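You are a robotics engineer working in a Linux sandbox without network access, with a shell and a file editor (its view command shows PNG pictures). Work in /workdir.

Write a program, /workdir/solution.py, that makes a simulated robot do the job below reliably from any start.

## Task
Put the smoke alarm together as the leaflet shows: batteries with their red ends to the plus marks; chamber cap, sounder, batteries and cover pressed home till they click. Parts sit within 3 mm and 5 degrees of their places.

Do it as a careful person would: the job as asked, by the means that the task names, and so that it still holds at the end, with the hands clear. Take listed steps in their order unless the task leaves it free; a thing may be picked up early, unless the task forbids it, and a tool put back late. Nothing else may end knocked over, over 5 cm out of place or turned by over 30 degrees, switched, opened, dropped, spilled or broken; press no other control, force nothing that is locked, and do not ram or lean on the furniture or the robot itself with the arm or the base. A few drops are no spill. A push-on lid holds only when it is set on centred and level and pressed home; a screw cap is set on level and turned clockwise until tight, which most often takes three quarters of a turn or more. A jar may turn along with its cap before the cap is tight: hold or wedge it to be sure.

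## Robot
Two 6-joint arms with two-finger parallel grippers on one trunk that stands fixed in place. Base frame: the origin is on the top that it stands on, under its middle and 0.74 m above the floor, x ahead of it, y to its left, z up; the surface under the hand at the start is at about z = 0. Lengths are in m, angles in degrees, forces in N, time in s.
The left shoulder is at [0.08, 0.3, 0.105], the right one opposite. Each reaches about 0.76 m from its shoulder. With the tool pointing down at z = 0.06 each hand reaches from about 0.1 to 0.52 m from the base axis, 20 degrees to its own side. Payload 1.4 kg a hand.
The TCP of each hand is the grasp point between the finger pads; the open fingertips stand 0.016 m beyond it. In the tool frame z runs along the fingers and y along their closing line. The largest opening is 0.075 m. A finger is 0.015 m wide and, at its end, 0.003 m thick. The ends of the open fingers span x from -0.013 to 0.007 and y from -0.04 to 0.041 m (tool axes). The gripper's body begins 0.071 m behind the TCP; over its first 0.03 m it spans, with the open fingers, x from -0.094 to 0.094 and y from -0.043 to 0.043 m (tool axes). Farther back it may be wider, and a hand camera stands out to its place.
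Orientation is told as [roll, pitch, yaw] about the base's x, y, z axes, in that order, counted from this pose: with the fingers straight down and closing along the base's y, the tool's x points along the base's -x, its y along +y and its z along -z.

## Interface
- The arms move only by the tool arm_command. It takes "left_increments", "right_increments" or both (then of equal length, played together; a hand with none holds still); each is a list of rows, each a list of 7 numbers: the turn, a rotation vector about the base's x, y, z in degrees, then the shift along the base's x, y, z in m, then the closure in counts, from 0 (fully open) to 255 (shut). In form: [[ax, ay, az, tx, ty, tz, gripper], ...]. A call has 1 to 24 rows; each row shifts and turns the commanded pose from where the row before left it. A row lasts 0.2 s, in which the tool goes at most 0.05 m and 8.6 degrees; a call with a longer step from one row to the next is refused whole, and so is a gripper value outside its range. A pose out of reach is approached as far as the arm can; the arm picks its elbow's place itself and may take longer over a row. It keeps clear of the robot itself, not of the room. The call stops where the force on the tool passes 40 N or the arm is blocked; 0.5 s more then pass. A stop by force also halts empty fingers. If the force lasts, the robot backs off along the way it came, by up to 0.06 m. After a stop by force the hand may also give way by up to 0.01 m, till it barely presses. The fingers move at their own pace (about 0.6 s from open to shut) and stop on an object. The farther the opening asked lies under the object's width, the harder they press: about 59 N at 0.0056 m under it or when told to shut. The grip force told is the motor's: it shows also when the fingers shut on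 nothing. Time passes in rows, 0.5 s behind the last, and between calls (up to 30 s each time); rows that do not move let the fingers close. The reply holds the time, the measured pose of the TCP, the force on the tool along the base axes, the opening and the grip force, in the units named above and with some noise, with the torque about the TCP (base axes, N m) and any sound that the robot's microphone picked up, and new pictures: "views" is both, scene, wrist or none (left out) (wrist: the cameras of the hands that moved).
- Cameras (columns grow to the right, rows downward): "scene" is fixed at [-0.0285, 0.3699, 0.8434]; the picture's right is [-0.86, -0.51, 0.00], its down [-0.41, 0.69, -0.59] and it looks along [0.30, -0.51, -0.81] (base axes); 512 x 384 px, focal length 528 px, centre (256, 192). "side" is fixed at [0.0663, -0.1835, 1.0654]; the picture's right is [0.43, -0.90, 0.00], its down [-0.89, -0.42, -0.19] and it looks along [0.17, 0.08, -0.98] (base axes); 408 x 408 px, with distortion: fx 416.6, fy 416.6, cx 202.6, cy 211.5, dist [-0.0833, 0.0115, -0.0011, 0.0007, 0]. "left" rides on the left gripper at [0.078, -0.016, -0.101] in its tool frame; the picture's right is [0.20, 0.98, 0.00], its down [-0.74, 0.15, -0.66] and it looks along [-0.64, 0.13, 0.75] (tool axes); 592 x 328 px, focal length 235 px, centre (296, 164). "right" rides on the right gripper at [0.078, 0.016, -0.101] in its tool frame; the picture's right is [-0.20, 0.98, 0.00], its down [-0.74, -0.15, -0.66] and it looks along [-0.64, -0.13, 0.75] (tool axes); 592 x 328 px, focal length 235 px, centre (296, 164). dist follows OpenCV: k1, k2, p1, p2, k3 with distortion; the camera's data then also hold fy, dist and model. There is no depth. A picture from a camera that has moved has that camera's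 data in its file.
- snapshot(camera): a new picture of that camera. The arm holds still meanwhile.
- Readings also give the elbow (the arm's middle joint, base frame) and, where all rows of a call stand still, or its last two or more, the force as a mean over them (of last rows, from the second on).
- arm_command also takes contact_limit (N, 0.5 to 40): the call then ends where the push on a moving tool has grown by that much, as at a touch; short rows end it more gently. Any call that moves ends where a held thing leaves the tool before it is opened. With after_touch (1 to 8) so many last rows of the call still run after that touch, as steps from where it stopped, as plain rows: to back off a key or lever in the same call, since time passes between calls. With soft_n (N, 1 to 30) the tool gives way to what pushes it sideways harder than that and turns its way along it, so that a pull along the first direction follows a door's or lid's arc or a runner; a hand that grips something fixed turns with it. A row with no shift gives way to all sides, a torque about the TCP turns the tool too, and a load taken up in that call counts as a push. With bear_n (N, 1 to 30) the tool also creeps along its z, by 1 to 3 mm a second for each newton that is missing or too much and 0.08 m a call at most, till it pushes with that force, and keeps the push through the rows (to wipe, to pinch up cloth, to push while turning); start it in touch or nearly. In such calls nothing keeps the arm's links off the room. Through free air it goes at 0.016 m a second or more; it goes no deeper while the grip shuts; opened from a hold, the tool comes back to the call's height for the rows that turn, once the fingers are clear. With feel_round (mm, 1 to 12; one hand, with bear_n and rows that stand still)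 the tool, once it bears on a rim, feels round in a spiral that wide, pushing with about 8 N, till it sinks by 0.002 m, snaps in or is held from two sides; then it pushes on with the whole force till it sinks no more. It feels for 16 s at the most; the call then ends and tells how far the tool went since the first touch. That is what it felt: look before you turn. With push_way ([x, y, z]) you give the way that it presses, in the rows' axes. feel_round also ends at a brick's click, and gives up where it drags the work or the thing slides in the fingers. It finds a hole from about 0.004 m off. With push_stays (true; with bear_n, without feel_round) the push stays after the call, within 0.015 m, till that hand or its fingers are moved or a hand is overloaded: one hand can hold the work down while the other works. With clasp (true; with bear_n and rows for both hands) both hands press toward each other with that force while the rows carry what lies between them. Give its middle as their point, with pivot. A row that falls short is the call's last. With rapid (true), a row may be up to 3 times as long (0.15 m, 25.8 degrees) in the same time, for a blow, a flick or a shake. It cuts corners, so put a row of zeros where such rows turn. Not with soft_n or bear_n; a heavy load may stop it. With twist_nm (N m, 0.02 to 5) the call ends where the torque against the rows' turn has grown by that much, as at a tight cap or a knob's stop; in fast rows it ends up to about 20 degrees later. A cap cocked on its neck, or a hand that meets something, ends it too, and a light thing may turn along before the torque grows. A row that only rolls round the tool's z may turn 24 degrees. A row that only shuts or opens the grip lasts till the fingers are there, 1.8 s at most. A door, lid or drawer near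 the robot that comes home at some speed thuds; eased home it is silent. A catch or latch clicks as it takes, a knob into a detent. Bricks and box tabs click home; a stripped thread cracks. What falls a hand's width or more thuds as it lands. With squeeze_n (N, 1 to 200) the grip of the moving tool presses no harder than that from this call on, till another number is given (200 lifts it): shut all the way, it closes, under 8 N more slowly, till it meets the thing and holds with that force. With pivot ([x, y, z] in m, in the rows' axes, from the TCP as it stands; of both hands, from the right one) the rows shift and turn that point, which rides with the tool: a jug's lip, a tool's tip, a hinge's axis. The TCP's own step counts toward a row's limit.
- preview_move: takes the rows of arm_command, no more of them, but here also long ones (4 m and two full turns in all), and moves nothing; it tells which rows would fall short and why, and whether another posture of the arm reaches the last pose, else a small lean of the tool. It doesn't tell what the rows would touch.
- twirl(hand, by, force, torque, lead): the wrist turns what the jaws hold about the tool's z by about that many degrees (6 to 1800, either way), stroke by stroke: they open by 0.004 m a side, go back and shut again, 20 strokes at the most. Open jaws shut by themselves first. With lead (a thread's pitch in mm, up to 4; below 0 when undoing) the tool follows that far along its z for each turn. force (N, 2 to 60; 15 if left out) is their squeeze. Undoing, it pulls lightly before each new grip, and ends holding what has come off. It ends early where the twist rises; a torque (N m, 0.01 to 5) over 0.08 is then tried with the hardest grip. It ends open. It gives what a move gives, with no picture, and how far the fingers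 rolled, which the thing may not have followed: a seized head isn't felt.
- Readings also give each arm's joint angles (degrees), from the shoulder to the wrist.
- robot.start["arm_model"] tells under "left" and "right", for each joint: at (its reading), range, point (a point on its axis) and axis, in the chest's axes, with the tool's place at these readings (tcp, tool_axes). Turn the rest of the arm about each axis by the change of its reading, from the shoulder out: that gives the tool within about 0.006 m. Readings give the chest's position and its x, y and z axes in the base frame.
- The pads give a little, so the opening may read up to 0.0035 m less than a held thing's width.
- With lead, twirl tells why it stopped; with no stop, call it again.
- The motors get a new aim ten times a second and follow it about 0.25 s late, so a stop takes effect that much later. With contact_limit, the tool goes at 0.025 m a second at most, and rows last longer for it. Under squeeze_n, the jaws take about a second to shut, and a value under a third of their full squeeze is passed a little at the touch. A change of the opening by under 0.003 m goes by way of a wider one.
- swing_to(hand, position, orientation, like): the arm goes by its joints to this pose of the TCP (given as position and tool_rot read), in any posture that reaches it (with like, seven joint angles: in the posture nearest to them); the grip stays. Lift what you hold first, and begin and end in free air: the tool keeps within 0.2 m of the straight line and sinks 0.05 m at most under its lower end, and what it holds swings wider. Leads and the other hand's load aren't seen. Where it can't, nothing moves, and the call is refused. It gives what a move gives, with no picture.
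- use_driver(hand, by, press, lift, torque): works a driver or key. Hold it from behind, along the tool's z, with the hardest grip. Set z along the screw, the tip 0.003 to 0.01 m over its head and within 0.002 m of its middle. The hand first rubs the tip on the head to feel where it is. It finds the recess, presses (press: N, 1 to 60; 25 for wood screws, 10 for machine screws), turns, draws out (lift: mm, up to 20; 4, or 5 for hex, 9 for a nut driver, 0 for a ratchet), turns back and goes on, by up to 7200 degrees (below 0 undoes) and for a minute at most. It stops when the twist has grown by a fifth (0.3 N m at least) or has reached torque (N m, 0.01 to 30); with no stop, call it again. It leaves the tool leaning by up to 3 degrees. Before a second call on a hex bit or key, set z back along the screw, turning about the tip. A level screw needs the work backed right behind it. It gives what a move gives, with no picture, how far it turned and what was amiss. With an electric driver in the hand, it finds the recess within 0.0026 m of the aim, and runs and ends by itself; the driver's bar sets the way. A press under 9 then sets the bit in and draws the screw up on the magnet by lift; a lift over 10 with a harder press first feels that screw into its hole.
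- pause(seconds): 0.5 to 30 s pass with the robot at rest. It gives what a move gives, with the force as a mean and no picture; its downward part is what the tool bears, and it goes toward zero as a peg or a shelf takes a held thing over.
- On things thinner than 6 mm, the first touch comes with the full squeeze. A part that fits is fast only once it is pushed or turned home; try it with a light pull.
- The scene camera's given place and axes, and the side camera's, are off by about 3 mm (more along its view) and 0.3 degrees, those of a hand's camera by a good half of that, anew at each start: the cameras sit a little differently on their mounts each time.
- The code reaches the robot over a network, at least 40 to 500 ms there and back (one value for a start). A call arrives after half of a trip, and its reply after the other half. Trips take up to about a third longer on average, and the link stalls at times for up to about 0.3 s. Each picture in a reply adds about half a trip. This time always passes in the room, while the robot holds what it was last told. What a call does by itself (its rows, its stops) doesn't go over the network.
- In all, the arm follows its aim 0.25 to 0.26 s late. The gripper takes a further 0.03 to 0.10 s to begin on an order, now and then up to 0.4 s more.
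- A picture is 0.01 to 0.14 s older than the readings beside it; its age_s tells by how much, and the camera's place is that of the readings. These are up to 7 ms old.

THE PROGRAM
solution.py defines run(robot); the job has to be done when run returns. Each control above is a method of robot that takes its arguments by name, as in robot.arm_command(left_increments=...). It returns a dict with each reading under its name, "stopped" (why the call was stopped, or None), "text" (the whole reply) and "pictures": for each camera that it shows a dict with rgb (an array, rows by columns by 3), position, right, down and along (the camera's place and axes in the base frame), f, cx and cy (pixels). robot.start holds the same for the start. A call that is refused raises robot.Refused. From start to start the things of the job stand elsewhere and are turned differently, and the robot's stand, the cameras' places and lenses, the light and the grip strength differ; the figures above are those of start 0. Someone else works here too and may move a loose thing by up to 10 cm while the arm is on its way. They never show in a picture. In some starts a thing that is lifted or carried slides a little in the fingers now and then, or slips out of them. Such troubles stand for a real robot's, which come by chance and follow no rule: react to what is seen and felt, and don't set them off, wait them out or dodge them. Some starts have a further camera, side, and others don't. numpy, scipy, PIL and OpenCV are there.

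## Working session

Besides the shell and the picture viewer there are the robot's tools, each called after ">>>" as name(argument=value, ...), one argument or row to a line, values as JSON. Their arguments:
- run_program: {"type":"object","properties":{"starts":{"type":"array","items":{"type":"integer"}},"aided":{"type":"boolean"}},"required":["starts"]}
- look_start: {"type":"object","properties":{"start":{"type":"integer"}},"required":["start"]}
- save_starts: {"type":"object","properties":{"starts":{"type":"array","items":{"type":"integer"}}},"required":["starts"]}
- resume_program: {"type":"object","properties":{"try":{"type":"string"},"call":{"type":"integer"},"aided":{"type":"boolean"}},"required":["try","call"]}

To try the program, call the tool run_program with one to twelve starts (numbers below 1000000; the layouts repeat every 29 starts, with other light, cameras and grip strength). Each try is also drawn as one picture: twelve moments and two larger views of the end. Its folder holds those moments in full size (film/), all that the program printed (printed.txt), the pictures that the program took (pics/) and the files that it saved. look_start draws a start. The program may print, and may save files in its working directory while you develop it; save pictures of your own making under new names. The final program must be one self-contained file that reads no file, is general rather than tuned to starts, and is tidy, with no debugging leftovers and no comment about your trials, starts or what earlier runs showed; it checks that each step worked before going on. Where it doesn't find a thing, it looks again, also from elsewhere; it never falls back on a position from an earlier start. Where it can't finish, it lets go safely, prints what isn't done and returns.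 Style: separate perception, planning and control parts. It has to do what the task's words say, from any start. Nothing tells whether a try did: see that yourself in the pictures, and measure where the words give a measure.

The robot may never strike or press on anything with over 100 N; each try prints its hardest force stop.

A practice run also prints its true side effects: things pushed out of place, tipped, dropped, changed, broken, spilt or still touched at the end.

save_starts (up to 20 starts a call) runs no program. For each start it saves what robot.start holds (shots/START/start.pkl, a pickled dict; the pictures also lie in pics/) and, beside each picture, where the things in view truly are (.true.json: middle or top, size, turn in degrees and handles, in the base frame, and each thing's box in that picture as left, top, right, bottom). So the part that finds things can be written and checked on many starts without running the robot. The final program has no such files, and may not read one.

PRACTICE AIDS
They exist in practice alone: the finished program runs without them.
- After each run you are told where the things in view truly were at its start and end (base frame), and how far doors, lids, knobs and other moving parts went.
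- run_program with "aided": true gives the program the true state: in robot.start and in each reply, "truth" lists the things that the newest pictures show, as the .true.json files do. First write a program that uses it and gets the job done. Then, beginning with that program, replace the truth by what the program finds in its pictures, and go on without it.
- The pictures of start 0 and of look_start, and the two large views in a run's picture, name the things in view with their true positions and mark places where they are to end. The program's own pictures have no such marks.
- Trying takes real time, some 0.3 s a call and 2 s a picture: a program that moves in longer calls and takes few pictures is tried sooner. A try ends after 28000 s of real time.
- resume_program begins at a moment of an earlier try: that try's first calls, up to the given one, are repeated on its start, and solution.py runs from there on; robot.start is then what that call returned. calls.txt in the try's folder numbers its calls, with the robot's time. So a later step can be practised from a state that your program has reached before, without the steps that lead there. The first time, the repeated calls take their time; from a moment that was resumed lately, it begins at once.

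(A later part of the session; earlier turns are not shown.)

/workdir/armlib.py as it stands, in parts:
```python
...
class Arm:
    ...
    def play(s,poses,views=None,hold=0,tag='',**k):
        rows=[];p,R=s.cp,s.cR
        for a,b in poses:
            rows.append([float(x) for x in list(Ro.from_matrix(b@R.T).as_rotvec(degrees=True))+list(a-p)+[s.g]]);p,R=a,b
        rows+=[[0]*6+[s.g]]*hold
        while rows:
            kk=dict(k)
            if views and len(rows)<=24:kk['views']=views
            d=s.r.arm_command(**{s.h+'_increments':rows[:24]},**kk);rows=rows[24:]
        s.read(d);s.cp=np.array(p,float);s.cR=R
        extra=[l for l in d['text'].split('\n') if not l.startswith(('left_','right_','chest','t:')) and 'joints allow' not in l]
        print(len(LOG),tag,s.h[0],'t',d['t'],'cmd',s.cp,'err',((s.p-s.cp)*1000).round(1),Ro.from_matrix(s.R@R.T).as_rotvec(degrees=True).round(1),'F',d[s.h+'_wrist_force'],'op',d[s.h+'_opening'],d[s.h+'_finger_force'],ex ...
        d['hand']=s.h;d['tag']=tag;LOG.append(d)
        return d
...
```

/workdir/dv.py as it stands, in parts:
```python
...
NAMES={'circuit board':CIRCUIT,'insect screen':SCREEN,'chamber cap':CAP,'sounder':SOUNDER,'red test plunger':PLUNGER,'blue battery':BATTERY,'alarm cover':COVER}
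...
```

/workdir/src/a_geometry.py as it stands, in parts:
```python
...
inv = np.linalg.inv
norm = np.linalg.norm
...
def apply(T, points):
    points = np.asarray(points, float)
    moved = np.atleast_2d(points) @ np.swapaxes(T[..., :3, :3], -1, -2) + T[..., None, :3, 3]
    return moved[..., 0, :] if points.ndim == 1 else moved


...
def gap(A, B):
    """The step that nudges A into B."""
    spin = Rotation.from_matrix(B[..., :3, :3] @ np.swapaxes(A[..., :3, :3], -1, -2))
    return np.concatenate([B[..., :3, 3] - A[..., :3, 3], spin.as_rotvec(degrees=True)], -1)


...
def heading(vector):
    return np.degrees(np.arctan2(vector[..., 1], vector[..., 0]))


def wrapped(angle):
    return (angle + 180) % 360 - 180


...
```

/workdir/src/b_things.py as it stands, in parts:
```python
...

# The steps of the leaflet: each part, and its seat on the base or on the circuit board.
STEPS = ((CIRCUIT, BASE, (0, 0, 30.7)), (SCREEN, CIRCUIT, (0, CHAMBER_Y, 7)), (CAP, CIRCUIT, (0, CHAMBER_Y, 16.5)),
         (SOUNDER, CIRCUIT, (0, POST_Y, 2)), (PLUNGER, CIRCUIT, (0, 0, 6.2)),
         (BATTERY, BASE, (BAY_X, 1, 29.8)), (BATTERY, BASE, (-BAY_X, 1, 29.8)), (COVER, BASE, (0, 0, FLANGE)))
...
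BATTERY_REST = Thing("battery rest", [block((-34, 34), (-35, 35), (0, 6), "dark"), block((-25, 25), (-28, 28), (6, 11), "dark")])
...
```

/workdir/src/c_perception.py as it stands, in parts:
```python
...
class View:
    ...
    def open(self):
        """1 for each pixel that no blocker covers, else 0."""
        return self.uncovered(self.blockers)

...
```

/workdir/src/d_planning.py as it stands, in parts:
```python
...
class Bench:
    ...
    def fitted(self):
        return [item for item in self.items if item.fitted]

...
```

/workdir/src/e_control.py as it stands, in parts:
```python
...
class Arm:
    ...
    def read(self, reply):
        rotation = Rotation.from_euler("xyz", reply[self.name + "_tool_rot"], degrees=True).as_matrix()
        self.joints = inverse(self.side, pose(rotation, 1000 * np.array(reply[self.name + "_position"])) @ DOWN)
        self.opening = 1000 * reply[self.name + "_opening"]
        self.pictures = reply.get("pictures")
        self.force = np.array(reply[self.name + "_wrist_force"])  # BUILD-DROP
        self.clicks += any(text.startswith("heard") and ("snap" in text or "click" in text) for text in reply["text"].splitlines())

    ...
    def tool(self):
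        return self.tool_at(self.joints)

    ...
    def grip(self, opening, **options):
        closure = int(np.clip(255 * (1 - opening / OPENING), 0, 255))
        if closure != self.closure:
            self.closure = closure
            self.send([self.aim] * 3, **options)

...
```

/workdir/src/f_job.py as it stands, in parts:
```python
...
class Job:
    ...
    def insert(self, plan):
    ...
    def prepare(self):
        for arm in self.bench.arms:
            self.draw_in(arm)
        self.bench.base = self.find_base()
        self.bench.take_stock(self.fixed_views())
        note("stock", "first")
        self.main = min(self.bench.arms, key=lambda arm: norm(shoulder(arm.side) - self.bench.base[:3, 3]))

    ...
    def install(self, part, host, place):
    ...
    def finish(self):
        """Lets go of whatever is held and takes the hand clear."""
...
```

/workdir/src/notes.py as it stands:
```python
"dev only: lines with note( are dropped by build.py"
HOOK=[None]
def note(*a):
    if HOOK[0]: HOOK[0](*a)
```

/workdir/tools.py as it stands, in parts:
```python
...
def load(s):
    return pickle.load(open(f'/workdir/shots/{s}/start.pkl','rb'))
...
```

```bash
cd /workdir; cat src/f_job.py
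```

```text
from e_control import *  # BUILD-DROP
from notes import note  # BUILD-DROP


# =============================================================================
# The job
# =============================================================================

# Where a part is tried, relative to its seat, until it goes in.
PROBES = ((0, 0), (0, 0), (1.5, 0), (-1.5, 0), (0, 1.5), (0, -1.5))
ATTEMPTS = 14


class Job:
    def __init__(self, robot):
        self.robot, self.bench = robot, Bench([Arm(robot, name) for name in SIDES])
        self.main = self.working = self.plan = None

    # ---- getting about

    def travel(self, arm, goal):
        arm.follow(plan_route(self.bench, arm, goal, 14 if arm.sightings else 22))

    def draw_in(self, arm):
        """Pulls a hand straight back toward its shoulder, through room that the arm already takes up."""
        reach = turn(Z, arm.side * arm.joints[0]) @ shift(150, 0, 150) @ tool_down(0, 0)
        arm.follow([[arm.joints, np.r_[arm.solve(shift(*shoulder(arm.side)[:2]) @ reach)[:5], arm.joints[5]]]])

    def park(self, arm):
        """Folds an arm up where it is in the least way."""
        bearing, radius = (axis.ravel() for axis in np.meshgrid(np.arange(-45, 46, 15), (170, 200, 230)))
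        tools = shift(*shoulder(arm.side)[:2]) @ turn(Z, arm.side * bearing) @ shift(radius - 44, 0, 130) @ DOWN
        joints = arm.solve(tools)
        merit = np.minimum(self.bench.clearance(arm, joints), 30) - 0.1 * np.abs(bearing + 15) - 0.02 * radius
        self.travel(arm, joints[np.argmax(np.where(joint_room(joints) > 3, merit, -999))])

    def hand_over(self, arm):
        """Makes room for an arm by parking the other, and calibrates it before its first use."""
        if self.working not in (None, arm):
            self.park(self.working)
        self.working = arm
        if not arm.calibrated:
            self.calibrate(arm)

    # ---- looking

    def fixed_views(self):
        blockers = ROBOT_FEET + [solid for arm in self.bench.arms for solid in arm.solids()]
        views = [View(self.robot.snapshot(camera=name)["pictures"][name], blockers=blockers)
                 for name in self.robot.start["pictures"] if name not in SIDES]
        return views if self.bench.base is None else [aligned(view, self.bench.base) for view in views]

    def wrist_view(self, arm):
        others = [solid for other in self.bench.arms if other is not arm for solid in other.solids()]
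        return arm.look().behind(arm.solids()[:1] + others)

    def find_base(self):
        """Looks for the base with the fixed cameras and, if need be, by turning the hand cameras about."""
        base, views = find_base(self.fixed_views()), []
        for spin in (0, -50, 50):
            for arm in self.bench.arms if base is None else []:
                arm.follow([[arm.joints, np.r_[arm.joints[:5], spin]]])
                views.append(self.wrist_view(arm))
            if base is None:
                base = find_base(views + self.fixed_views())
        if base is None:
            raise Setback("the base of the alarm cannot be seen")
        return base

    def calibrate(self, arm):
        """Looks at the base from several sides to learn where the hand and its camera truly are."""
        bench = self.bench
        target = apply(bench.base, (0, 0, FLOOR))
        views, visited = [], []
        arm.grip(OPENING)
        while len(arm.sightings) < 4 or not views:
            options = viewpoints(bench, arm, target, (190, 230, 280, 350, 450), 15 if arm.sightings else 30)
            if len(views) > 8 or not len(options):
                raise Setback("the %s camera cannot make out the base" % arm.name)
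            self.travel(arm, next_viewpoint(arm, options, target, visited))
            views.append(self.wrist_view(arm))
            visited.append(arm.joints)
            camera = sight(views[-1], bench.assembly(), bench.base, 8 if arm.sightings else 25)
            if camera is not None:
                arm.sightings.append((arm.joints, inv(camera) @ bench.base))
                arm.calibrate_joints(bench.base)
        arm.calibrate_mount(views)
        arm.calibrate_joints(bench.base)
        arm.calibrated = True
        note("calibrated", arm.name, arm.errors)
        bench.take_stock([view.seen_from(arm.tool_at(joints) @ arm.mount) for view, joints in zip(views, visited)])

    def seek(self, item):
        """Looks for an item with all cameras, from ever new places, until it shows."""
        bench, spots = self.bench, table_spots(self.bench)
        weights = 1 + sum(30 * np.exp(-(norm((spots - miss[:3, 3])[:, :2], axis=1) / 130) ** 2) for miss in item.misses[-1:]) + 0 * spots[:, X]
        arms = sorted(bench.arms, key=lambda arm: arm is not self.working)
        bench.take_stock(self.fixed_views())
        for arm in [arms[0]] * 4 + [arms[1]] * 3:
            if item.T is None:
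                self.hand_over(arm)
            if item.T is None:
                arm.grip(OPENING)
                self.travel(arm, lookout(bench, arm, spots, weights))
                bench.take_stock([self.wrist_view(arm)] + self.fixed_views())
                weights = weights * np.where(in_sight(bench, arm, arm.joints, spots), 0.05, 1)
                note("stock", "seek")
        if item.T is None:
            raise Setback("the %s cannot be found" % item.thing.name)

    def close_look(self, item, view, doubt):
        """Corrects the pose of a loose part from a view at close range."""
        T, share = locate(view.behind(self.bench.solids(item)), item.thing, item.T, doubt)
        note("look", item, view, T, share)
        if share < 0.45:
            item.lose(item.T)
            self.bench.take_stock([view])
            raise Surprise("the %s is not where it was" % item.thing.name)
        item.T, item.doubt = T, 3

    def check_hold(self, arm, view):
        """Measures how the part sits in the fingers."""
        T, share = locate_held(View(view.picture, arm.mount, hand_solids(arm.opening)), arm.item.thing, arm.held)
        note("hold", arm, view, T, share)
        if share > 0.65:
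            arm.hold(arm.item, T)

    def take_bearings(self, arm):
        """Ties the arm's model to the base as the camera sees it, and checks on what the hand holds."""
        view = arm.look()
        if arm.item:
            self.check_hold(arm, view)
            view = view.behind(placed(arm.item.thing.solids, arm.tool @ arm.held))
        camera = sight(view, self.bench.assembly(), self.bench.base, 3)
        note("bearings", arm, view, camera)
        if camera is None:
            return view
        arm.anchor(camera)
        return view.seen_from(camera)

    # ---- handling parts

    def pick(self, plan):
        arm, item, part, grip = plan.arm, plan.item, plan.item.thing, plan.grip
        item.T = plan.start
        arm.grip(plan.opening)
        self.travel(arm, leaning(arm, shift(z=CRUISE + 4 - grip.tips[Z]) @ item.T @ grip.T))
        view = self.wrist_view(arm)
        item.doubt += 5
        self.bench.take_stock([view])
        note("stock", "hover")
        if distance(item.T, plan.start) > 30 or norm(gap(item.T, plan.start)[3:]) > 30:
            raise Surprise("the %s lies otherwise than thought" % part.name)
        self.close_look(item, view, 10)
        if not still_possible(self.bench, plan):
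            raise Surprise("there is no room for the hand at the %s" % part.name)
        arm.step(arm.tool_at(leaning(arm, shift(z=part.height + 6 - grip.tips[Z]) @ item.T @ grip.T)))
        self.close_look(item, arm.look(), 3)
        arm.step(shift(z=2) @ item.T @ grip.T)
        self.close_look(item, arm.look(), 1.5)
        arm.settle(item.T @ grip.T, 0.7)
        arm.grip(0)
        if abs(arm.opening + 1.6 - grip.width) > 2.5:
            raise Setback("the hand missed the %s" % part.name)
        plan.start, item.T = item.T, None
        arm.hold(item, inv(arm.tool) @ plan.start)
        arm.step(arm.tool_at(leaning(arm, shift(z=18) @ arm.tool)))
        self.check_hold(arm, arm.look())

    def release(self, plan):
        arm, item = plan.arm, plan.item
        item.T, item.trust, item.doubt = arm.tool @ arm.held, 0.9, 6
        arm.hold(None, None)
        arm.grip(min(plan.grip.width + 7, OPENING))
        arm.step(arm.tool_at(leaning(arm, shift(z=item.thing.height + 12 - plan.grip.tips[Z]) @ arm.tool)))

    def height(self, arm, goal):
        return (inv(goal) @ arm.tool @ arm.held)[Z, 3]

    def lower(self, arm, goal, last):
        """Lowers the held part over a goal until it rests on something or is down to the last height."""
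        stalls = 0
        while stalls < 2 and self.height(arm, goal) > last:
            before = self.height(arm, goal)
            arm.step(shift(z=before - 2.5) @ goal @ inv(arm.held), force=2 * stalls)
            stalls = stalls + 1 if before - self.height(arm, goal) < 0.7 else 0
            note("lower", arm, goal)

    def press(self, arm, seat):
        """Presses ever harder until there has been a click, and then once more."""
        for force in range(6, 35, 4):
            clicked = arm.clicks
            arm.step(shift(z=self.height(arm, seat) - 1) @ seat @ inv(arm.held), force=force)
            note("press %d" % force, arm, seat)
            if clicked:
                break
        arm.step(arm.tool, force=1)

    def set_down(self, plan, goal):
        arm = plan.arm
        self.travel(arm, leaning(arm, shift(z=14) @ goal @ inv(arm.held)))
        self.check_hold(arm, arm.look())
        self.lower(arm, goal, -12)
        self.release(plan)
        plan.item.T = standing(*goal[:2, 3], heading(goal[:3, X]))

    def insert(self, plan):
        arm, item, part, seat = plan.arm, plan.item, plan.item.thing, plan.goal
        hovers = leaning(arm, shift(z=np.arange(part.lead_in + 12, 95, 4)) @ seat @ inv(arm.held))
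        self.travel(arm, hovers[np.argmax(self.bench.clearance(arm, hovers) > 7)])
        self.take_bearings(arm)
        arm.clicks = 0
        for aside in PROBES:
            goal = shift(*aside) @ seat
            arm.step(shift(z=part.lead_in + 4) @ goal @ inv(arm.held))
            self.take_bearings(arm)
            arm.settle(shift(z=part.lead_in + 2) @ goal @ inv(arm.held), 0.4, 3)
            self.lower(arm, goal, -6 if part.clicks else 2)
            self.take_bearings(arm)
            if part.clicks and (arm.clicks or self.height(arm, seat) < part.catch):
                self.press(arm, seat)
                self.take_bearings(arm)
            note("seated", arm, seat)
            if arm.clicks if part.clicks else self.height(arm, seat) < part.catch:
                break
        else:
            raise Setback("the %s does not go in" % part.name)
        item.fitted = True
        self.release(plan)
        item.T = seat
        view = self.take_bearings(arm).behind(self.bench.solids(item) if part is SCREEN else [])
        T, share = locate_seated(view, part, seat)
        note("look", item, view, T, share)
        if part is CIRCUIT:
            item.T = T

    def recover(self):
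        """After a setback: opens a hand that holds nothing, and puts a held part back where it lay."""
        plan, self.plan = self.plan, None
        if plan is None:
            return
        arm = plan.arm
        arm.rest()
        if arm.item and not arm.emptied:
            self.plan = plan
            self.set_down(plan, plan.start)
        elif arm.item:
            plan.item.lose(arm.tool @ arm.held)
            arm.hold(None, None)
        if arm.closure == 255:
            arm.grip(plan.opening)
        self.plan = None

    # ---- the steps

    def prepare(self):
        for arm in self.bench.arms:
            self.draw_in(arm)
        self.bench.base = self.find_base()
        self.bench.take_stock(self.fixed_views())
        note("stock", "first")
        self.main = min(self.bench.arms, key=lambda arm: norm(shoulder(arm.side) - self.bench.base[:3, 3]))

    def advance(self, part, seat):
        """Takes a part to its seat or nearer to it. Returns whether it has been fitted."""
        self.recover()
        self.hand_over(self.working or self.main)
        item = min((item for item in self.bench.items if item.thing is part and not item.fitted),
                   key=lambda item: np.inf if item.T is None else distance(item.T, seat))
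        if item.T is None:
            self.seek(item)
        plan = plan_next(self.bench, self.main, item, seat)
        if not plan.arm.calibrated:
            self.hand_over(plan.arm)
            return False
        self.hand_over(plan.arm)
        self.plan = plan
        note("plan", plan)
        try:
            self.pick(plan)
            if plan.final:
                self.insert(plan)
            else:
                self.set_down(plan, plan.goal)
        except Setback as setback:
            if not isinstance(setback, Surprise):
                item.failures.append(plan.arm.solve((plan.goal if plan.arm.item else plan.start) @ plan.grip.T))
            raise
        self.plan = None
        return item.fitted

    def install(self, part, host, place):
        count = len(self.bench.fitted())
        for _ in range(ATTEMPTS):
            try:
                self.advance(part, self.bench.seat(host, place))
            except Setback as setback:
                print("Setback: %s." % setback)
                note("Setback:", setback)
            if len(self.bench.fitted()) > count:
                return
        raise Setback("the %s could not be fitted" % part.name)

    def finish(self):
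        """Lets go of whatever is held and takes the hand clear."""
        for _ in range(3):
            try:
                self.recover()
                return self.working and self.park(self.working)
            except Setback as setback:
                print("Setback: %s." % setback)


def run(robot):
    job = Job(robot)
    try:
        job.prepare()
        for step in STEPS:
            job.install(*step)
        print("The smoke alarm is assembled.")
    except Setback as setback:
        left = [part.name for part, _, _ in STEPS[len(job.bench.fitted()):]]
        print("Stopped: %s. Not fitted: %s." % (setback, ", ".join(left)))
    finally:
        job.finish()
```

```bash
cd /workdir; cat dv.py lv.py tools.py; ls runs | tail; cat shots/4/pics/000_scene.true.json | head -80
```

```text
"dev helpers"
import sys;sys.path.insert(0,'/workdir/src');sys.path.insert(0,'/workdir')
import pickle,json,time,glob
from c_perception import *
from tools import *
np.set_printoptions(precision=2,suppress=True,linewidth=200)
def readq(d,h):
    T=pose(Rotation.from_euler('xyz',d[h+'_tool_rot'],degrees=True).as_matrix()@DOWN[:3,:3],1000*np.array(d[h+'_position']))
    return inverse(SIDES[h],T)
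def overlay(view,items,s=3,box=None,pad=20,gamma=.75):
    im=cv2.resize((255*(view.rgb/255)**gamma).astype(np.uint8),None,fx=s,fy=s,interpolation=cv2.INTER_CUBIC);U=[]
    for th,T in items:
        o=visible_outline(view,th,T)
        if not len(o): continue
        uv=view.project(apply(T,o[:,:3]));U.append(uv)
        f,n,px=find_edges(view,moved(o,T),2);ok=f&(np.abs(((px-uv)*n).sum(1))<.7)
        for p,k in zip((uv+.5)*s-.5,ok): cv2.circle(im,(int(p[0]*16),int(p[1]*16)),16,(0,255,255) if k else (255,0,255),-1,cv2.LINE_AA,4)
    if box=='auto' and U:
        u=U[0];box=np.r_[np.maximum(u.min(0)-pad,0),u.max(0)+pad].astype(int)
    if box is not None and not isinstance(box,str): im=im[box[1]*s:box[3]*s,box[0]*s:box[2]*s]
    return im
NAMES={'circuit board':CIRCUIT,'insect screen':SCREEN,'chamber cap':CAP,'sounder':SOUNDER,'red test plunger':PLUNGER,'blue battery':BATTERY,'alarm cover':COVER}
def tpose(t):
    c=1000*np.array(t['centre']);return standing(c[0],c[1],t['yaw']+90,max(0,c[2]-500*t['size'][2]) if c[2]-500*t['size'][2]>2 else 0)
def tboard(tr):
    r=[t for t in tr if t['name']=='battery rest'][0]
    return standing(1000*r['centre'][0],1000*r['centre'][1],r['yaw']+90)@shift(56,185)
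def bundle(groups,make,par,free,reaches=(4,3,2,2,2,2),sig=3.):
    """groups: list of dict(views,T,T0,spread,[arg]); make(par,arg)->Thing"""
    par=dict(par);p0=dict(par);probes=np.vstack([np.zeros(6),0.01*np.eye(6)])
    for reach in reaches:
        H=np.eye(len(free))/sig**2;g=np.array([par[k]-p0[k] for k in free])/sig**2;R=[]
        ths={}
        def mk(k,arg):
            if (k,arg) not in ths:
                p=dict(par)
                if k: p[k]+=.01
                ths[k,arg]=make(p,arg)
            return ths[k,arg]
        for G in groups:
            th=mk(None,G.get('arg'));G['T'],G['share']=fit(G['views'],th,G['T0'],G['spread'],(reach,),G['T']);T=G['T']
            A=[];B=[];r=[]
            for v in G['views']:
                eye=apply(inv(T),v.eye);o=th.outline(eye);vis=~hidden(eye,o[:,:3],th.solids,-.6)&v.sees(apply(T,o[:,:3]))
                if not vis.any(): continue
                f,n,px=find_edges(v,moved(o,T),reach);f&=vis
                res=lambda TT,oo:((v.project(apply(TT,oo[f,:3]))-px[f])*n[f]).sum(-1)
                m=res(nudged(T,probes),o);r.append(m[0]);B.append((m[1:]-m[0])/.01)
                a=[]
                for k in free:
                    oo=mk(k,G.get('arg')).outline(eye);a.append((res(T,oo)-m[0])/.01 if len(oo)==len(o) else 0*m[0])
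                A.append(np.array(a))
            if not r: continue
            A,B,r=np.hstack(A),np.hstack(B),np.hstack(r);w=1/(1+(5*r/reach)**2)/(.3*reach)**2;R.append(r)
            S=np.diag(1/np.square(G['spread']));K=inv((B*w)@B.T+S);AB=(A*w)@B.T
            H+=(A*w)@A.T-AB@K@AB.T;g+=(A*w)@r-AB@K@((B*w)@r+S@gap(G['T0'],T))
        d=-np.linalg.solve(H,g)
        for k,x in zip(free,d): par[k]+=x
        print(reach,'med',np.median(np.abs(np.hstack(R))).round(3),'share',np.mean([G['share'] for G in groups]).round(2))
    print(', '.join(f'{k}={par[k]:.2f}({s:.2f})' for k,s in zip(free,np.sqrt(np.diag(inv(H))))))
    return par
from dv import *
def views(run):
    L=pickle.load(open(f'/workdir/runs/{run}/log.pkl','rb'))
    for l in L: l['v']=View(l['pic'],l['C'],[Solid(c,None,p) for c,p in l['blockers']])
    return L
TH={t.name:t for t in NAMES.values()}
def crop(l,box=(200,60,420,260),s=3,ov=True):
    it=[]
    if ov and l['tag'] in('look','hold'): it=[(TH[l['name']],l['T'])]
    return overlay(l['v'],it,s,box)
import pickle, json, numpy as np, cv2
def load(s):
    return pickle.load(open(f'/workdir/shots/{s}/start.pkl','rb'))
def truth(s):
    import glob
    out={}
    for f in sorted(glob.glob(f'/workdir/shots/{s}/pics/*.true.json')):
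        for t in json.load(open(f))['things']:
            out[(t['name'],tuple(t['centre']))]=t
    return list(out.values())
def save(name,rgb,scale=1):
    if scale!=1: rgb=cv2.resize(rgb,None,fx=scale,fy=scale,interpolation=cv2.INTER_CUBIC)
    cv2.imwrite('/workdir/tmp/'+name,cv2.cvtColor(rgb,cv2.COLOR_RGB2BGR))
def montage(ims,cols):
    h=max(i.shape[0] for i in ims); w=max(i.shape[1] for i in ims)
    rows=(len(ims)+cols-1)//cols
    M=np.zeros((rows*h,cols*w,3),np.uint8)
    for k,i in enumerate(ims):
        r,c=divmod(k,cols); M[r*h:r*h+i.shape[0],c*w:c*w+i.shape[1]]=i
    return M
015_start10
015_start15
015_start4
016_start4
017_start10
017_start4
018_start0
018_start10
018_start20
018_start25
{"time_s": 0.0, "things": [{"name": "circuit board", "centre": [0.48, 0.015, 0.013], "size": [0.106, 0.042, 0.026], "yaw": 166.0, "tilt": 0, "foot_top_z": [0.0, 0.026], "box": [107, 204, 144, 245]}, {"name": "insect screen", "centre": [0.144, -0.084, 0.005], "size": [0.038, 0.038, 0.01], "yaw": -27.0, "tilt": 0, "foot_top_z": [0.0, 0.01], "box": [260, 279, 280, 299]}, {"name": "red test plunger", "centre": [0.457, -0.073, 0.022], "size": [0.016, 0.016, 0.043], "yaw": 55.0, "tilt": 0, "foot_top_z": [0.0, 0.043], "box": [157, 192, 167, 210]}, {"name": "chamber cap", "centre": [0.343, 0.083, 0.006], "size": [0.038, 0.038, 0.012], "yaw": -125.0, "tilt": 0, "foot_top_z": [0.0, 0.012], "box": [127, 270, 147, 290]}, {"name": "sounder", "centre": [0.328, 0.151, 0.008], "size": [0.03, 0.03, 0.016], "yaw": -165.0, "tilt": 0, "foot_top_z": [0.0, 0.016], "box": [103, 297, 121, 315]}, {"name": "blue battery", "centre": [0.282, -0.044, 0.007], "size": [0.05, 0.014, 0.015], "yaw": 102.0, "tilt": 0, "foot_top_z": [0.0, 0.015], "box": [197, 248, 216, 270]}, {"name": "blue battery", "centre":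 [0.126, -0.156, 0.007], "size": [0.05, 0.014, 0.015], "yaw": 21.0, "tilt": 0, "foot_top_z": [0.0, 0.015], "box": [289, 264, 315, 279]}, {"name": "alarm cover", "centre": [0.379, -0.525, 0.027], "size": [0.142, 0.142, 0.054], "yaw": -91.0, "tilt": 0, "foot_top_z": [0.0, 0.055], "box": [294, 99, 342, 147]}, {"name": "battery rest", "centre": [0.265, -0.375, 0.006], "size": [0.07, 0.068, 0.011], "yaw": -90.0, "tilt": 0, "foot_top_z": [0.0, 0.011], "box": [298, 165, 340, 196]}, {"name": "leaflet", "centre": [0.618, -0.268, 0.133], "size": [0.42, 0.193, 0.265], "yaw": -90.0, "tilt": 0, "foot_top_z": [0.0, 0.265], "box": [73, 0, 258, 195]}]}
```

```bash
cd /workdir; cat > devrun.py <<'EOF'
"dev: logging proxy + truth helpers (truth is used for logging only)"
import sys;sys.path.insert(0,'/workdir/src');sys.path.insert(0,'/workdir')
from dv import *
from f_job import *
import traceback
LOG=[]
TXT=open('dev.txt','w')
def say(*a): print(*a,file=TXT,flush=True)
class Proxy:
    def __init__(s,r,drop=()):
        s.r=r;s.start=dict(r.start);s.Refused=r.Refused;s.last=r.start;s.n=0;s.truth=r.start.get('truth');s.t=0
        s.start['pictures']={k:v for k,v in (r.start.get('pictures') or {}).items() if k not in drop}
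    def __getattr__(s,name):
        def f(**k):
            s.n+=1
            d=getattr(s.r,name)(**k);s.last=d;s.t=d.get('t',s.t)
            if d.get('truth'): s.truth=d['truth']
            ex=[l for l in d['text'].split('\n') if l.strip() and not l.startswith(('left_','right_','chest','t:','stops so far')) and 'joints allow' not in l]
            if name!='snapshot' and (ex or d['stopped']): say('   !',s.n,name,d['stopped'],ex)
            return d
        return f
def dump(): pickle.dump(LOG,open('log.pkl','wb'))
import notes
ALL=dict(NAMES);ALL['battery rest']=BATTERY_REST
def hook(R,job):
    def near(th,T):
        c=[t for t in (R.truth or []) if ALL.get(t['name']) is th]
        return min(c,key=lambda t:norm(1000*np.array(t['centre'])-T[:3,3])) if c else None
    def tr(th,T):
        t=near(th,T)
        return 'true %s yaw %s tilt %s'%(apply(inv(job.bench.base),1000*np.array(t['centre'])).round(1),t['yaw'],t['tilt']) if t else ''
    def stock():
        o=[]
        for it in job.bench.items:
            if it.fitted: continue
            nm=it.thing.name.split()[-1]
            if it.T is None: o.append(nm+':None');continue
            t=near(it.thing,it.T)
            e='%d'%norm(1000*np.array(t['centre'][:2])-it.T[:2,3]) if t else '?'
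            if t and not it.thing.round and it.thing is not BATTERY_REST: e+='/%d'%wrapped(t['yaw']+90-heading(it.T[:3,0]))
            o.append('%s:%s(t%.1f,d%.0f)'%(nm,e,it.trust,it.doubt))
        t=[t for t in (R.truth or []) if t['name']=='leaflet']
        L=job.bench.leaflet
        o.append('leaflet:'+('None' if L is None else '%d'%norm(1000*np.array(t[0]['centre'][:2])-L[:2,3]) if t else '?'))
        return ' '.join(o)
    def keep(tag,name,v,T,**k): LOG.append(dict(tag=tag,name=name,pic=v.picture,C=v.T,blockers=[(s.corners.astype(np.float32),s.planes.astype(np.float32)) for s in v.blockers],T=T,n=R.n,base=job.bench.base,fitted=[(i.thing.name,i.T) for i in job.bench.fitted()],truth=R.truth,**k))
    def f(tag,*a):
        if tag=='look':
            it,v,T,sh=a;say(R.n,'look',it.thing.name,gap(it.T,T),'%.2f'%sh,tr(it.thing,T) if it.fitted else '');keep(tag,it.thing.name,v,T,guess=it.T,share=sh,seated=it.fitted)
        elif tag=='hold':
            arm,v,T,sh=a;say(R.n,' hold',gap(arm.held,T),'%.2f'%sh,'at',T[:3,3],'open %.1f'%arm.opening,tr(arm.item.thing,arm.tool@T));keep(tag,arm.item.thing.name,v,T,guess=arm.held,mount=arm.mount,opening=arm.opening,share=sh)
        elif tag=='bearings':
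            arm,v,C=a;say(R.n,' bearings',None if C is None else gap(arm.tool,C@inv(arm.mount)));keep(tag,arm.item and arm.item.thing.name,v,C)
        elif tag=='stock':
            say(R.n,'stock',a[0],stock())
            for v in a[1:]: keep('stock',a[0],v,None)
        elif tag=='plan':
            p=a[0];B=inv(job.bench.base);say(R.n,'t=%.0f cpu=%.0f'%(R.t,time.process_time()),'PLAN',p.arm.name,p.item.thing.name,'final' if p.final else 'RELAY','from',apply(B,p.start[:3,3]).round(),'to',apply(B,p.goal[:3,3]).round(),'merit %.1f open %d tips'%(p.merit,p.opening),p.grip.tips,'cost',p.grip.cost)
        elif len(a)==2 and isinstance(a[0],Arm):
            arm,goal=a;B=inv(job.bench.base);P=B@arm.tool@arm.held;G=B@goal;say(R.n,'  ',tag,gap(G,P),'F',arm.force)
        else: say(R.n,tag,*a)
    notes.HOOK[0]=f
import b_things,io
THINGS={k:v for k,v in vars(b_things).items() if isinstance(v,Thing)}
def checkpoint(job,R,extra=None):
    class P(pickle.Pickler):
        def persistent_id(s,o):
            if o is R: return 'R'
            if isinstance(o,Thing): return next((k for k,v in THINGS.items() if v is o),None)
    for a in job.bench.arms: a.pictures=None
    P(open(f'state_{R.n}.pkl','wb')).dump((job,extra,list(R.start['pictures'])));say('checkpoint',R.n)
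def restore(path,R):
    class U(pickle.Unpickler):
        def persistent_load(s,k): return R if k=='R' else THINGS[k]
    job,extra,cams=U(open('/workdir/runs/'+path,'rb')).load()
    R.n=int(path.split('_')[-1][:-4]);R.start['pictures']=dict.fromkeys(cams);return job,extra
def report(job,R):
    t=R.snapshot(camera='scene').get('truth') or []
    say('TRUE',*['%s%s y%d t%d z%s;'%(x['name'].split()[-1],apply(inv(job.bench.base),1000*np.array(x['centre'])).round(),x['yaw'],x['tilt'],np.round(1000*np.array(x['foot_top_z']))) for x in t if x['name'] in NAMES and norm(1000*np.array(x['centre'])[:2]-job.bench.base[:2,3])<80])
def drive(robot,resume=None,drop=()):
    R=Proxy(robot,drop);job=None
    try:
        if resume: job,k0=restore(resume,R);hook(R,job)
        else: job=Job(R);hook(R,job);k0=0;job.prepare()
        for k,st in list(enumerate(STEPS))[k0:]:
            k==7 and report(job,R);checkpoint(job,R,k);say('=====',st[0].name);job.install(*st)
        say('DONE')
    except Exception: say(traceback.format_exc());print('FAILED',traceback.format_exc().splitlines()[-1])
    try: job.finish();report(job,R);say('END calls',R.n,'t',R.t,'cpu',time.process_time())
    except Exception: say(traceback.format_exc())
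    finally: dump()
EOF
cat > solution.py <<'EOF'
import sys; sys.path.insert(0,'/workdir')
from devrun import *
def run(robot): drive(robot,None,())
EOF
cat > build.py <<'EOF'
"concatenates src into one file: python3 build.py [out]"
import sys,glob,re
out=[]
for f in sorted(glob.glob('/workdir/src/[a-f]_*.py')):
    lines=[l for l in open(f).read().split('\n') if 'BUILD-DROP' not in l and not l.strip().startswith('note(')]
    out.append('\n'.join(lines).strip('\n'))
text='\n\n\n'.join(out)+'\n'
compile(text,'solution','exec')
open(sys.argv[1] if len(sys.argv)>1 else '/workdir/solution.py','w').write(text)
print(len(text.split('\n')),'lines; longest',max(map(len,text.split('\n'))))
EOF
python3 build.py tmp/built.py; python3 -c "
import sys;sys.path.insert(0,'tmp');import built"; python3 -m pyflakes tmp/built.py 2>&1 | head; cat runs/018_start10/calls.txt | head -20
```

```text
1790 lines; longest 143
python3.13: No module named pyflakes
1 2.4 s arm_command
2 4.8 s arm_command
3 4.9 s snapshot
4 5.1 s snapshot
5 9.3 s arm_command
6 10.1 s arm_command
7 14.9 s arm_command
8 15.7 s arm_command
9 22.2 s arm_command
10 25.8 s arm_command
11 26.6 s arm_command
12 32.3 s arm_command
13 34.0 s arm_command
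14 34.8 s arm_command
15 37.5 s arm_command
16 43.0 s arm_command
17 44.4 s arm_command
18 45.2 s arm_command
19 47.8 s arm_command
20 48.5 s arm_command
```

>>> run_program(
  starts=[4,25,7,12],
  aided=true,
)

```text
start 4: the program ran to its end; ended at 517 s after 348 calls; force stops 0; side effects: none; picture: runs/019_start4/film.png
truly, at the start (base frame, m): circuit board middle [0.48, 0.015, 0.013], turned 166.0 degrees; insect screen middle [0.144, -0.084, 0.005], turned -27.0 degrees; red test plunger middle [0.457, -0.073, 0.022], turned 55.0 degrees; chamber cap middle [0.343, 0.083, 0.006], turned -125.0 degrees; sounder middle [0.328, 0.151, 0.008], turned -165.0 degrees; blue battery middle [0.282, -0.044, 0.007], turned 102.0 degrees; blue battery middle [0.126, -0.156, 0.007], turned 21.0 degrees; alarm cover middle [0.379, -0.525, 0.027], turned -91.0 degrees; battery rest middle [0.265, -0.375, 0.006], turned -90.0 degrees; leaflet middle [0.618, -0.268, 0.133], turned -90.0 degrees
truly, at the end (base frame, m): circuit board middle [0.321, -0.191, 0.043], turned -90.0 degrees; insect screen middle [0.322, -0.223, 0.042], turned -27.0 degrees; red test plunger middle [0.32, -0.191, 0.058], turned 98.0 degrees; chamber cap middle [0.321, -0.223, 0.053], turned 85.0 degrees; sounder middle [0.321, -0.159, 0.04], turned 135.0 degrees; blue battery middle [0.364, -0.19, 0.037], turned -90.0 degrees; blue battery middle [0.276, -0.19, 0.038], turned -90.0 degrees; alarm cover middle [0.32, -0.19, 0.049], turned -92.0 degrees; battery rest middle [0.265, -0.375, 0.006], turned -90.0 degrees; leaflet middle [0.618, -0.268, 0.133], turned -90.0 degrees
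Setback: the battery lies otherwise than thought.
Setback: the right arm was stopped on its way.

start 25: the program ran to its end; ended at 931 s after 380 calls; force stops 0; side effects: none; picture: runs/019_start25/film.png
truly, at the start (base frame, m): circuit board middle [0.181, 0.184, 0.013], turned -10.0 degrees; insect screen middle [0.09, -0.034, 0.005], turned -92.0 degrees; red test plunger middle [0.105, -0.111, 0.022], turned 139.0 degrees; chamber cap middle [0.153, -0.17, 0.006], turned 112.0 degrees; sounder middle [0.305, -0.008, 0.008], turned -19.0 degrees; blue battery middle [0.356, -0.494, 0.007], turned 14.0 degrees; blue battery middle [0.421, -0.475, 0.007], turned -60.0 degrees; alarm cover middle [0.266, -0.632, 0.027], turned -90.0 degrees; battery rest middle [0.265, -0.425, 0.006], turned -90.0 degrees; leaflet middle [0.623, -0.183, 0.133], turned -88.0 degrees
truly, at the end (base frame, m): circuit board middle [0.218, -0.032, 0.013], turned 136.0 degrees; insect screen middle [0.09, -0.034, 0.005], turned -92.0 degrees; red test plunger middle [0.105, -0.111, 0.022], turned 139.0 degrees; chamber cap middle [0.153, -0.17, 0.006], turned 112.0 degrees; sounder middle [0.305, -0.008, 0.008], turned -19.0 degrees; blue battery middle [0.356, -0.494, 0.007], turned 14.0 degrees; blue battery middle [0.421, -0.475, 0.007], turned -60.0 degrees; alarm cover middle [0.266, -0.632, 0.027], turned -90.0 degrees; battery rest middle [0.265, -0.425, 0.006], turned -90.0 degrees; leaflet middle [0.623, -0.183, 0.133], turned -88.0 degrees
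FAILED a_geometry.Setback: the circuit board could not be fitted

start 7: the program ran to its end; ended at 454 s after 235 calls; force stops 0; side effects: none; picture: runs/019_start7/film.png
truly, at the start (base frame, m): circuit board middle [0.379, 0.615, 0.013], turned -34.0 degrees; insect screen middle [0.345, 0.469, 0.005], turned 16.0 degrees; red test plunger middle [0.208, 0.338, 0.022], turned 128.0 degrees; chamber cap middle [0.57, 0.414, 0.006], turned -90.0 degrees; sounder middle [0.313, 0.402, 0.008], turned -141.0 degrees; blue battery middle [0.098, -0.005, 0.007], turned -140.0 degrees; blue battery middle [0.135, 0.174, 0.007], turned 112.0 degrees; alarm cover middle [0.438, -0.205, 0.027], turned 128.0 degrees; battery rest middle [0.265, 0.025, 0.006], turned -90.0 degrees; white pizza box lid flap middle [0.21, -0.682, 0.002], turned to 0.0 degrees (shut 90.0, open 0.0)
truly, at the end (base frame, m): circuit board middle [0.32, 0.21, 0.043], turned -90.0 degrees; insect screen middle [0.32, 0.177, 0.042], turned -60.0 degrees; red test plunger middle [0.32, 0.21, 0.058], turned 22.0 degrees; chamber cap middle [0.32, 0.178, 0.053], turned 59.0 degrees; sounder middle [0.32, 0.242, 0.04], turned -127.0 degrees; blue battery middle [0.098, -0.005, 0.007], turned -140.0 degrees; blue battery middle [0.364, 0.21, 0.037], turned -90.0 degrees; alarm cover middle [0.438, -0.205, 0.027], turned 128.0 degrees; battery rest middle [0.265, 0.025, 0.006], turned -90.0 degrees; white pizza box lid flap middle [0.21, -0.682, 0.002], turned to 0.0 degrees (shut 90.0, open 0.0); leaflet middle [0.613, 0.134, 0.133], turned -89.0 degrees
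truly, parts that move: white pizza box lid flap turns from 90 (shut) to 0 (open) degrees: 0 at the start, 0 to 0 on the way, 0 at the end
Setback: the battery is out of reach.
Setback: the battery is out of reach.
Setback: the battery is out of reach.
Setback: the battery is out of reach.
Setback: the battery is out of reach.
Setback: the battery is out of reach.
Setback: the battery is out of reach.
Setback: the battery is out of reach.
Setback: the battery is out of reach.
Setback: the battery is out of reach.
Setback: the battery is out of reach.
Setback: the battery is out of reach.
Setback: the battery is out of reach.
FAILED a_geometry.Setback: the battery could not be fitted

start 12: the program ran to its end; ended at 186 s after 93 calls; force stops 0; side effects: none; picture: runs/019_start12/film.png
truly, at the start (base frame, m): circuit board middle [0.189, 0.034, 0.013], turned -156.0 degrees; insect screen middle [0.046, -0.175, 0.005], turned -90.0 degrees; red test plunger middle [0.101, -0.063, 0.022], turned 109.0 degrees; chamber cap middle [0.329, 0.036, 0.006], turned -162.0 degrees; sounder middle [0.082, 0.09, 0.008], turned 163.0 degrees; blue battery middle [0.242, -0.445, 0.007], turned 151.0 degrees; blue battery middle [0.304, -0.337, 0.007], turned -52.0 degrees; alarm cover middle [0.296, -0.591, 0.027], turned 160.0 degrees; leaflet middle [0.519, -0.107, 0.133], turned -88.0 degrees; battery rest middle [0.165, -0.375, 0.006], turned -90.0 degrees
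truly, at the end (base frame, m): circuit board middle [0.22, -0.191, 0.043], turned -90.0 degrees; insect screen middle [0.046, -0.175, 0.005], turned -90.0 degrees; red test plunger middle [0.101, -0.063, 0.022], turned 109.0 degrees; chamber cap middle [0.329, 0.036, 0.006], turned -162.0 degrees; sounder middle [0.082, 0.09, 0.008], turned 163.0 degrees; blue battery middle [0.242, -0.445, 0.007], turned 151.0 degrees; blue battery middle [0.304, -0.337, 0.007], turned -52.0 degrees; alarm cover middle [0.296, -0.591, 0.027], turned 160.0 degrees; battery rest middle [0.165, -0.375, 0.006], turned -90.0 degrees; leaflet middle [0.519, -0.107, 0.133], turned -88.0 degrees
Setback: the right hand met something.
Setback: the right arm was stopped on its way.
Setback: there is no free way for the right arm.
Setback: the right hand met something.
Setback: the right hand met something.
Setback: the right arm was stopped on its way.
Setback: the right hand met something.
Setback: there is no free way for the right arm.
Setback: there is no free way for the right arm.
Setback: the right arm was stopped on its way.
Setback: the right hand met something.
Setback: the right hand met something.
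Setback: the right hand met something.
Setback: the right hand met something.
FAILED a_geometry.Setback: the insect screen could not be fitted
```

```bash
cd /workdir; grep -v -E "lower|press|bearings| hold" runs/019_start4/dev.txt | cut -c1-260
```

```text
6 stock first board:8/0(t0.7,d14) screen:5(t0.7,d12) cap:6(t0.8,d12) sounder:7(t0.8,d12) plunger:8(t0.8,d15) battery:6/1(t0.8,d12) battery:6/0(t0.6,d13) cover:11(t0.9,d17) rest:7(t0.8,d16) leaflet:9
checkpoint 6
===== circuit board
15 calibrated right [  0.27  -0.95   0.2   -6.46   1.27  -2.57 -33.75   6.17  -0.34  -0.52  -0.09]
15 t=36 cpu=18 PLAN right circuit board final from [161. 206.   0.] to [-0.  0. 31.] merit 14.1 open 55 tips [  0. -32.  12.] cost 6.0
19 stock hover board:5/0(t0.8,d4) screen:5(t0.7,d12) cap:8(t0.8,d8) sounder:8(t0.8,d9) plunger:6(t0.8,d4) battery:6/1(t0.8,d12) battery:7/1(t0.8,d5) cover:11(t0.9,d17) rest:7(t0.8,d16) leaflet:7
19 look circuit board [-3.94  0.68  4.95  0.72 -0.21  0.44] 0.91 
21 look circuit board [ 0.65  0.83  0.4   0.43 -0.24 -0.39] 0.83 
23 look circuit board [-0.5  -0.49 -0.52 -0.07 -0.02  0.14] 0.86 
45    seated [ 1.05 -2.02  7.84 -0.08 -0.42 -0.08] F [ 1.1 -2.   5.3]
54    seated [-0.29  1.46  8.81  0.22 -0.18  0.2 ] F [ 0.1 -0.6  5.7]
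63    seated [ 1.27 -2.13  7.8  -0.31 -0.04 -0.21] F [ 1.3 -1.2  2.9]
71    seated [-1.93  1.08  8.75  0.32 -0.05 -0.02] F [0.7 0.  5.2]
80    seated [ 1.25  0.29  8.73  0.36 -0.11 -0.44] F [ 0.1 -0.1  5.2]
91    seated [ 0.7  -1.86  2.1   0.1  -0.26 -0.06] F [ 0.4 -0.3  4.3]
94 look circuit board [ 0.39 -0.52  0.79  0.08 -0.26  0.29] 0.81 true [ 7.8 -1.8 43. ] yaw -89.0 tilt 0
checkpoint 94
===== insect screen
94 t=143 cpu=32 PLAN right insect screen final from [-174.  104.   -0.] to [  1. -33.  38.] merit 17.8 open 62 tips [0. 0. 2.] cost 0.0
98 stock hover screen:8(t0.8,d4) cap:8(t0.8,d8) sounder:8(t0.8,d9) plunger:6(t0.8,d4) battery:6/1(t0.8,d12) battery:7/1(t0.8,d5) cover:11(t0.9,d17) rest:7(t0.8,d16) leaflet:?
98 look insect screen [ 0.17  0.27  0.64 -0.04  0.14  0.  ] 0.96 
100 look insect screen [-0.35  0.6   0.06  0.26  0.01 -0.  ] 0.99 
102 look insect screen [-0.17 -0.18  0.33 -0.09  0.07  0.  ] 1.00 
124    seated [ 0.25 -0.81  1.33 -0.28 -0.02 -0.05] F [1.7 0.9 3.8]
127 look insect screen [0. 0. 0. 0. 0. 0.] 0.00 true [  8.9 -35.8  42. ] yaw -26.0 tilt 0
checkpoint 127
===== chamber cap
127 t=190 cpu=37 PLAN right chamber cap final from [ 25. 277.  -0.] to [  0. -33.  48.] merit 15.4 open 62 tips [0.  0.  3.5] cost 0.0
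130 stock hover cap:14(t0.8,d4) sounder:15(t0.8,d4) plunger:6(t0.8,d4) battery:6/1(t0.8,d12) battery:14/-179(t0.8,d5) cover:11(t0.9,d17) rest:?(t0.8,d16) leaflet:7
130 look chamber cap [ 2.74 -1.7   5.17 -0.    0.   -0.  ] 0.91 
132 look chamber cap [ 0.22 -0.32  0.02 -0.03 -0.02  0.  ] 0.89 
134 look chamber cap [-0.21  0.36 -0.62  0.09 -0.04  0.  ] 0.83 
   ! 161 arm_command None ['heard: snap']
164    seated [-0.03  0.16 -0.38  0.1   0.18  0.  ] F [0.3 0.4 2. ]
167 look chamber cap [-0.01  0.28 -0.77  0.38  0.37  0.  ] 0.82 true [  7.9 -35.8  53. ] yaw 85.0 tilt 0
checkpoint 167
===== sounder
167 t=246 cpu=41 PLAN right sounder final from [  3. 348.  -0.] to [ 0. 31. 34.] merit 9.4 open 54 tips [0. 0. 4.] cost 6.0
170 stock hover sounder:15(t0.8,d4) plunger:6(t0.8,d4) battery:6/1(t0.8,d12) battery:14/-179(t0.8,d5) cover:11(t0.9,d17) rest:?(t0.8,d16) leaflet:?
170 look sounder [-1.15 -5.64  7.11  0.41  0.17  0.  ] 1.00 
172 look sounder [ 2.62 -1.   -0.05  0.59  0.12 -0.  ] 0.99 
174 look sounder [ 0.5   0.21  0.45  0.54  0.09 -0.  ] 0.95 
   ! 190 arm_command None ['heard: snap']
197    seated [ 0.4  -0.07  0.49  0.16  0.14 -0.35] F [-0.1  0.   2.1]
200 look sounder [ 0.26 -0.02  0.21  0.17  0.03  0.  ] 1.00 true [ 8.8 29.2 40. ] yaw 135.0 tilt 0
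checkpoint 200
===== plunger
200 t=297 cpu=47 PLAN right plunger final from [139. 118.   0.] to [ 0. -1. 38.] merit 18.0 open 40 tips [ 0.  0. 22.] cost 3.0
204 stock hover plunger:8(t0.8,d4) battery:6/1(t0.8,d12) battery:14/-179(t0.8,d5) cover:11(t0.9,d17) rest:7(t0.8,d16) leaflet:7
204 look plunger [-0.51 -0.09  1.66  0.06 -0.13 -0.  ] 1.00 
206 look plunger [-0.99 -0.34  0.6   0.37 -0.    0.  ] 1.00 
208 look plunger [ 0.95  0.49 -0.34 -0.21  0.06 -0.  ] 0.96 
224    seated [ 0.57  0.72  0.34  0.28  0.02 -0.3 ] F [0.4 1.  1.5]
227 look plunger [ 0.57  1.05 -2.4   0.28  0.1   0.  ] 0.84 true [ 8.8 -3.8 58. ] yaw 99.0 tilt 0
checkpoint 227
===== battery
227 t=333 cpu=51 PLAN right battery final from [-39. 132.  -0.] to [44.  1. 30.] merit 15.9 open 38 tips [0.  0.  2.5] cost 0.0
230 stock hover battery:6/1(t0.8,d12) battery:10/-1(t0.8,d4) cover:11(t0.9,d17) rest:7(t0.8,d16) leaflet:7
230 Setback: the battery lies otherwise than thought
231 t=340 cpu=52 PLAN right battery final from [-40. 148.  -0.] to [44.  1. 30.] merit 17.3 open 38 tips [0.  0.  2.5] cost 0.0
233 stock hover battery:6/1(t0.8,d12) battery:10/0(t0.8,d4) cover:11(t0.9,d17) rest:7(t0.8,d16) leaflet:7
233 look battery [ 0.33 -1.75  2.45 -0.09 -0.02  0.69] 0.92 
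235 look battery [ 0.39  0.6  -0.96 -0.03 -0.01  0.03] 0.94 
237 look battery [ 0.08  0.4  -0.58 -0.15 -0.03 -0.  ] 0.94 
   ! 258 arm_command None ['heard: snap']
261    seated [-0.28 -0.1   2.07  0.22 -0.17  0.58] F [-0.1 -1.4  0.3]
264 look battery [-0.65 -1.24 -0.03  0.46 -0.02  0.46] 0.84 true [51.8 -2.7 37. ] yaw -90.0 tilt 3
checkpoint 264
===== battery
264 t=390 cpu=57 PLAN right battery final from [-192.   33.   -0.] to [-44.   1.  30.] merit 16.5 open 38 tips [0.  0.  2.5] cost 0.0
267 stock hover battery:9/0(t0.8,d4) cover:11(t0.9,d17) rest:8(t0.8,d7) leaflet:?
267 look battery [-0.22 -0.41  1.09 -0.05  0.12  0.65] 0.94 
269 look battery [ 0.32  0.52 -0.37 -0.02  0.06 -0.07] 0.94 
271 look battery [-0.33  0.52 -0.21 -0.04  0.09  0.29] 0.94 
   ! 276 arm_command stopped in row 10 (right hand): the held thing left the tool; the commanded pose is now the measured one ['stopped in row 10 (right hand): the held thing left the tool; the commanded pose is now the measured one']
276 Setback: the right arm was stopped on its way
280 t=416 cpu=62 PLAN right battery final from [-171.   29.   -0.] to [-44.   1.  30.] merit 8.6 open 38 tips [0.  0.  2.5] cost 3.0
282 stock hover battery:10/1(t0.8,d4) cover:11(t0.9,d17) rest:10(t0.8,d7) leaflet:?
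282 look battery [-0.43  0.34  0.76 -0.    0.01  0.89] 0.97 
284 look battery [ 0.13  0.51  0.95 -0.03  0.12  0.08] 0.96 
286 look battery [-0.52  0.55 -0.65 -0.04  0.16  0.35] 0.96 
   ! 305 arm_command None ['heard: snap']
308    seated [-0.15 -1.36  1.45 -0.04 -0.16  0.37] F [-1.1 -1.6  1.2]
311 look battery [-0.39 -1.08  1.04 -0.26 -0.01 -0.17] 0.78 true [-36.2  -2.9  38. ] yaw -90.0 tilt 105
TRUE board[ 9. -4. 43.] y-90 t0 z[30. 56.]; screen[  9. -36.  42.] y-27 t0 z[37. 47.]; plunger[ 9. -4. 58.] y99 t0 z[36. 79.]; cap[  9. -36.  53.] y85 t0 z[47. 59.]; sounder[ 9. 28. 40.] y135 t0 z[32. 48.]; battery[52. -3. 37.] y-90 t3 z[30. 45.]; battery[-36.
checkpoint 312
===== cover
312 t=462 cpu=68 PLAN right cover final from [  57. -332.    0.] to [ 0. -0. 22.] merit 20.3 open 75 tips [ 0.  0. 42.] cost 0.0
316 stock hover cover:11(t0.6,d22) rest:6(t0.9,d5) leaflet:7
316 look cover [ 5.18 -5.93  7.07 -0.67 -0.83  0.  ] 0.97 
318 look cover [-0.12 -0.59  0.34 -0.08  0.11 -0.  ] 0.94 
320 look cover [ 0.47  1.06 -0.5   0.1  -0.31  0.  ] 0.92 
   ! 337 arm_command None ['heard: snap']
343    seated [ 0.35  0.3   1.73  0.2  -0.14  0.18] F [-0.6  0.8  1.8]
346 look cover [ 0.43  0.17  1.52  0.22 -0.08 -0.  ] 0.98 true [ 7.8 -2.8 49. ] yaw -92.0 tilt 0
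DONE
TRUE board[ 9. -4. 43.] y-90 t0 z[30. 56.]; screen[ 10. -36.  42.] y-27 t0 z[37. 47.]; plunger[ 8. -4. 58.] y98 t0 z[36. 79.]; cap[  9. -36.  53.] y85 t0 z[47. 59.]; sounder[ 9. 28. 40.] y135 t0 z[32. 48.]; battery[52. -3. 37.] y-90 t3 z[30. 45.]; battery[-36.
END calls 348 t 516.6 cpu 72.532725356
```

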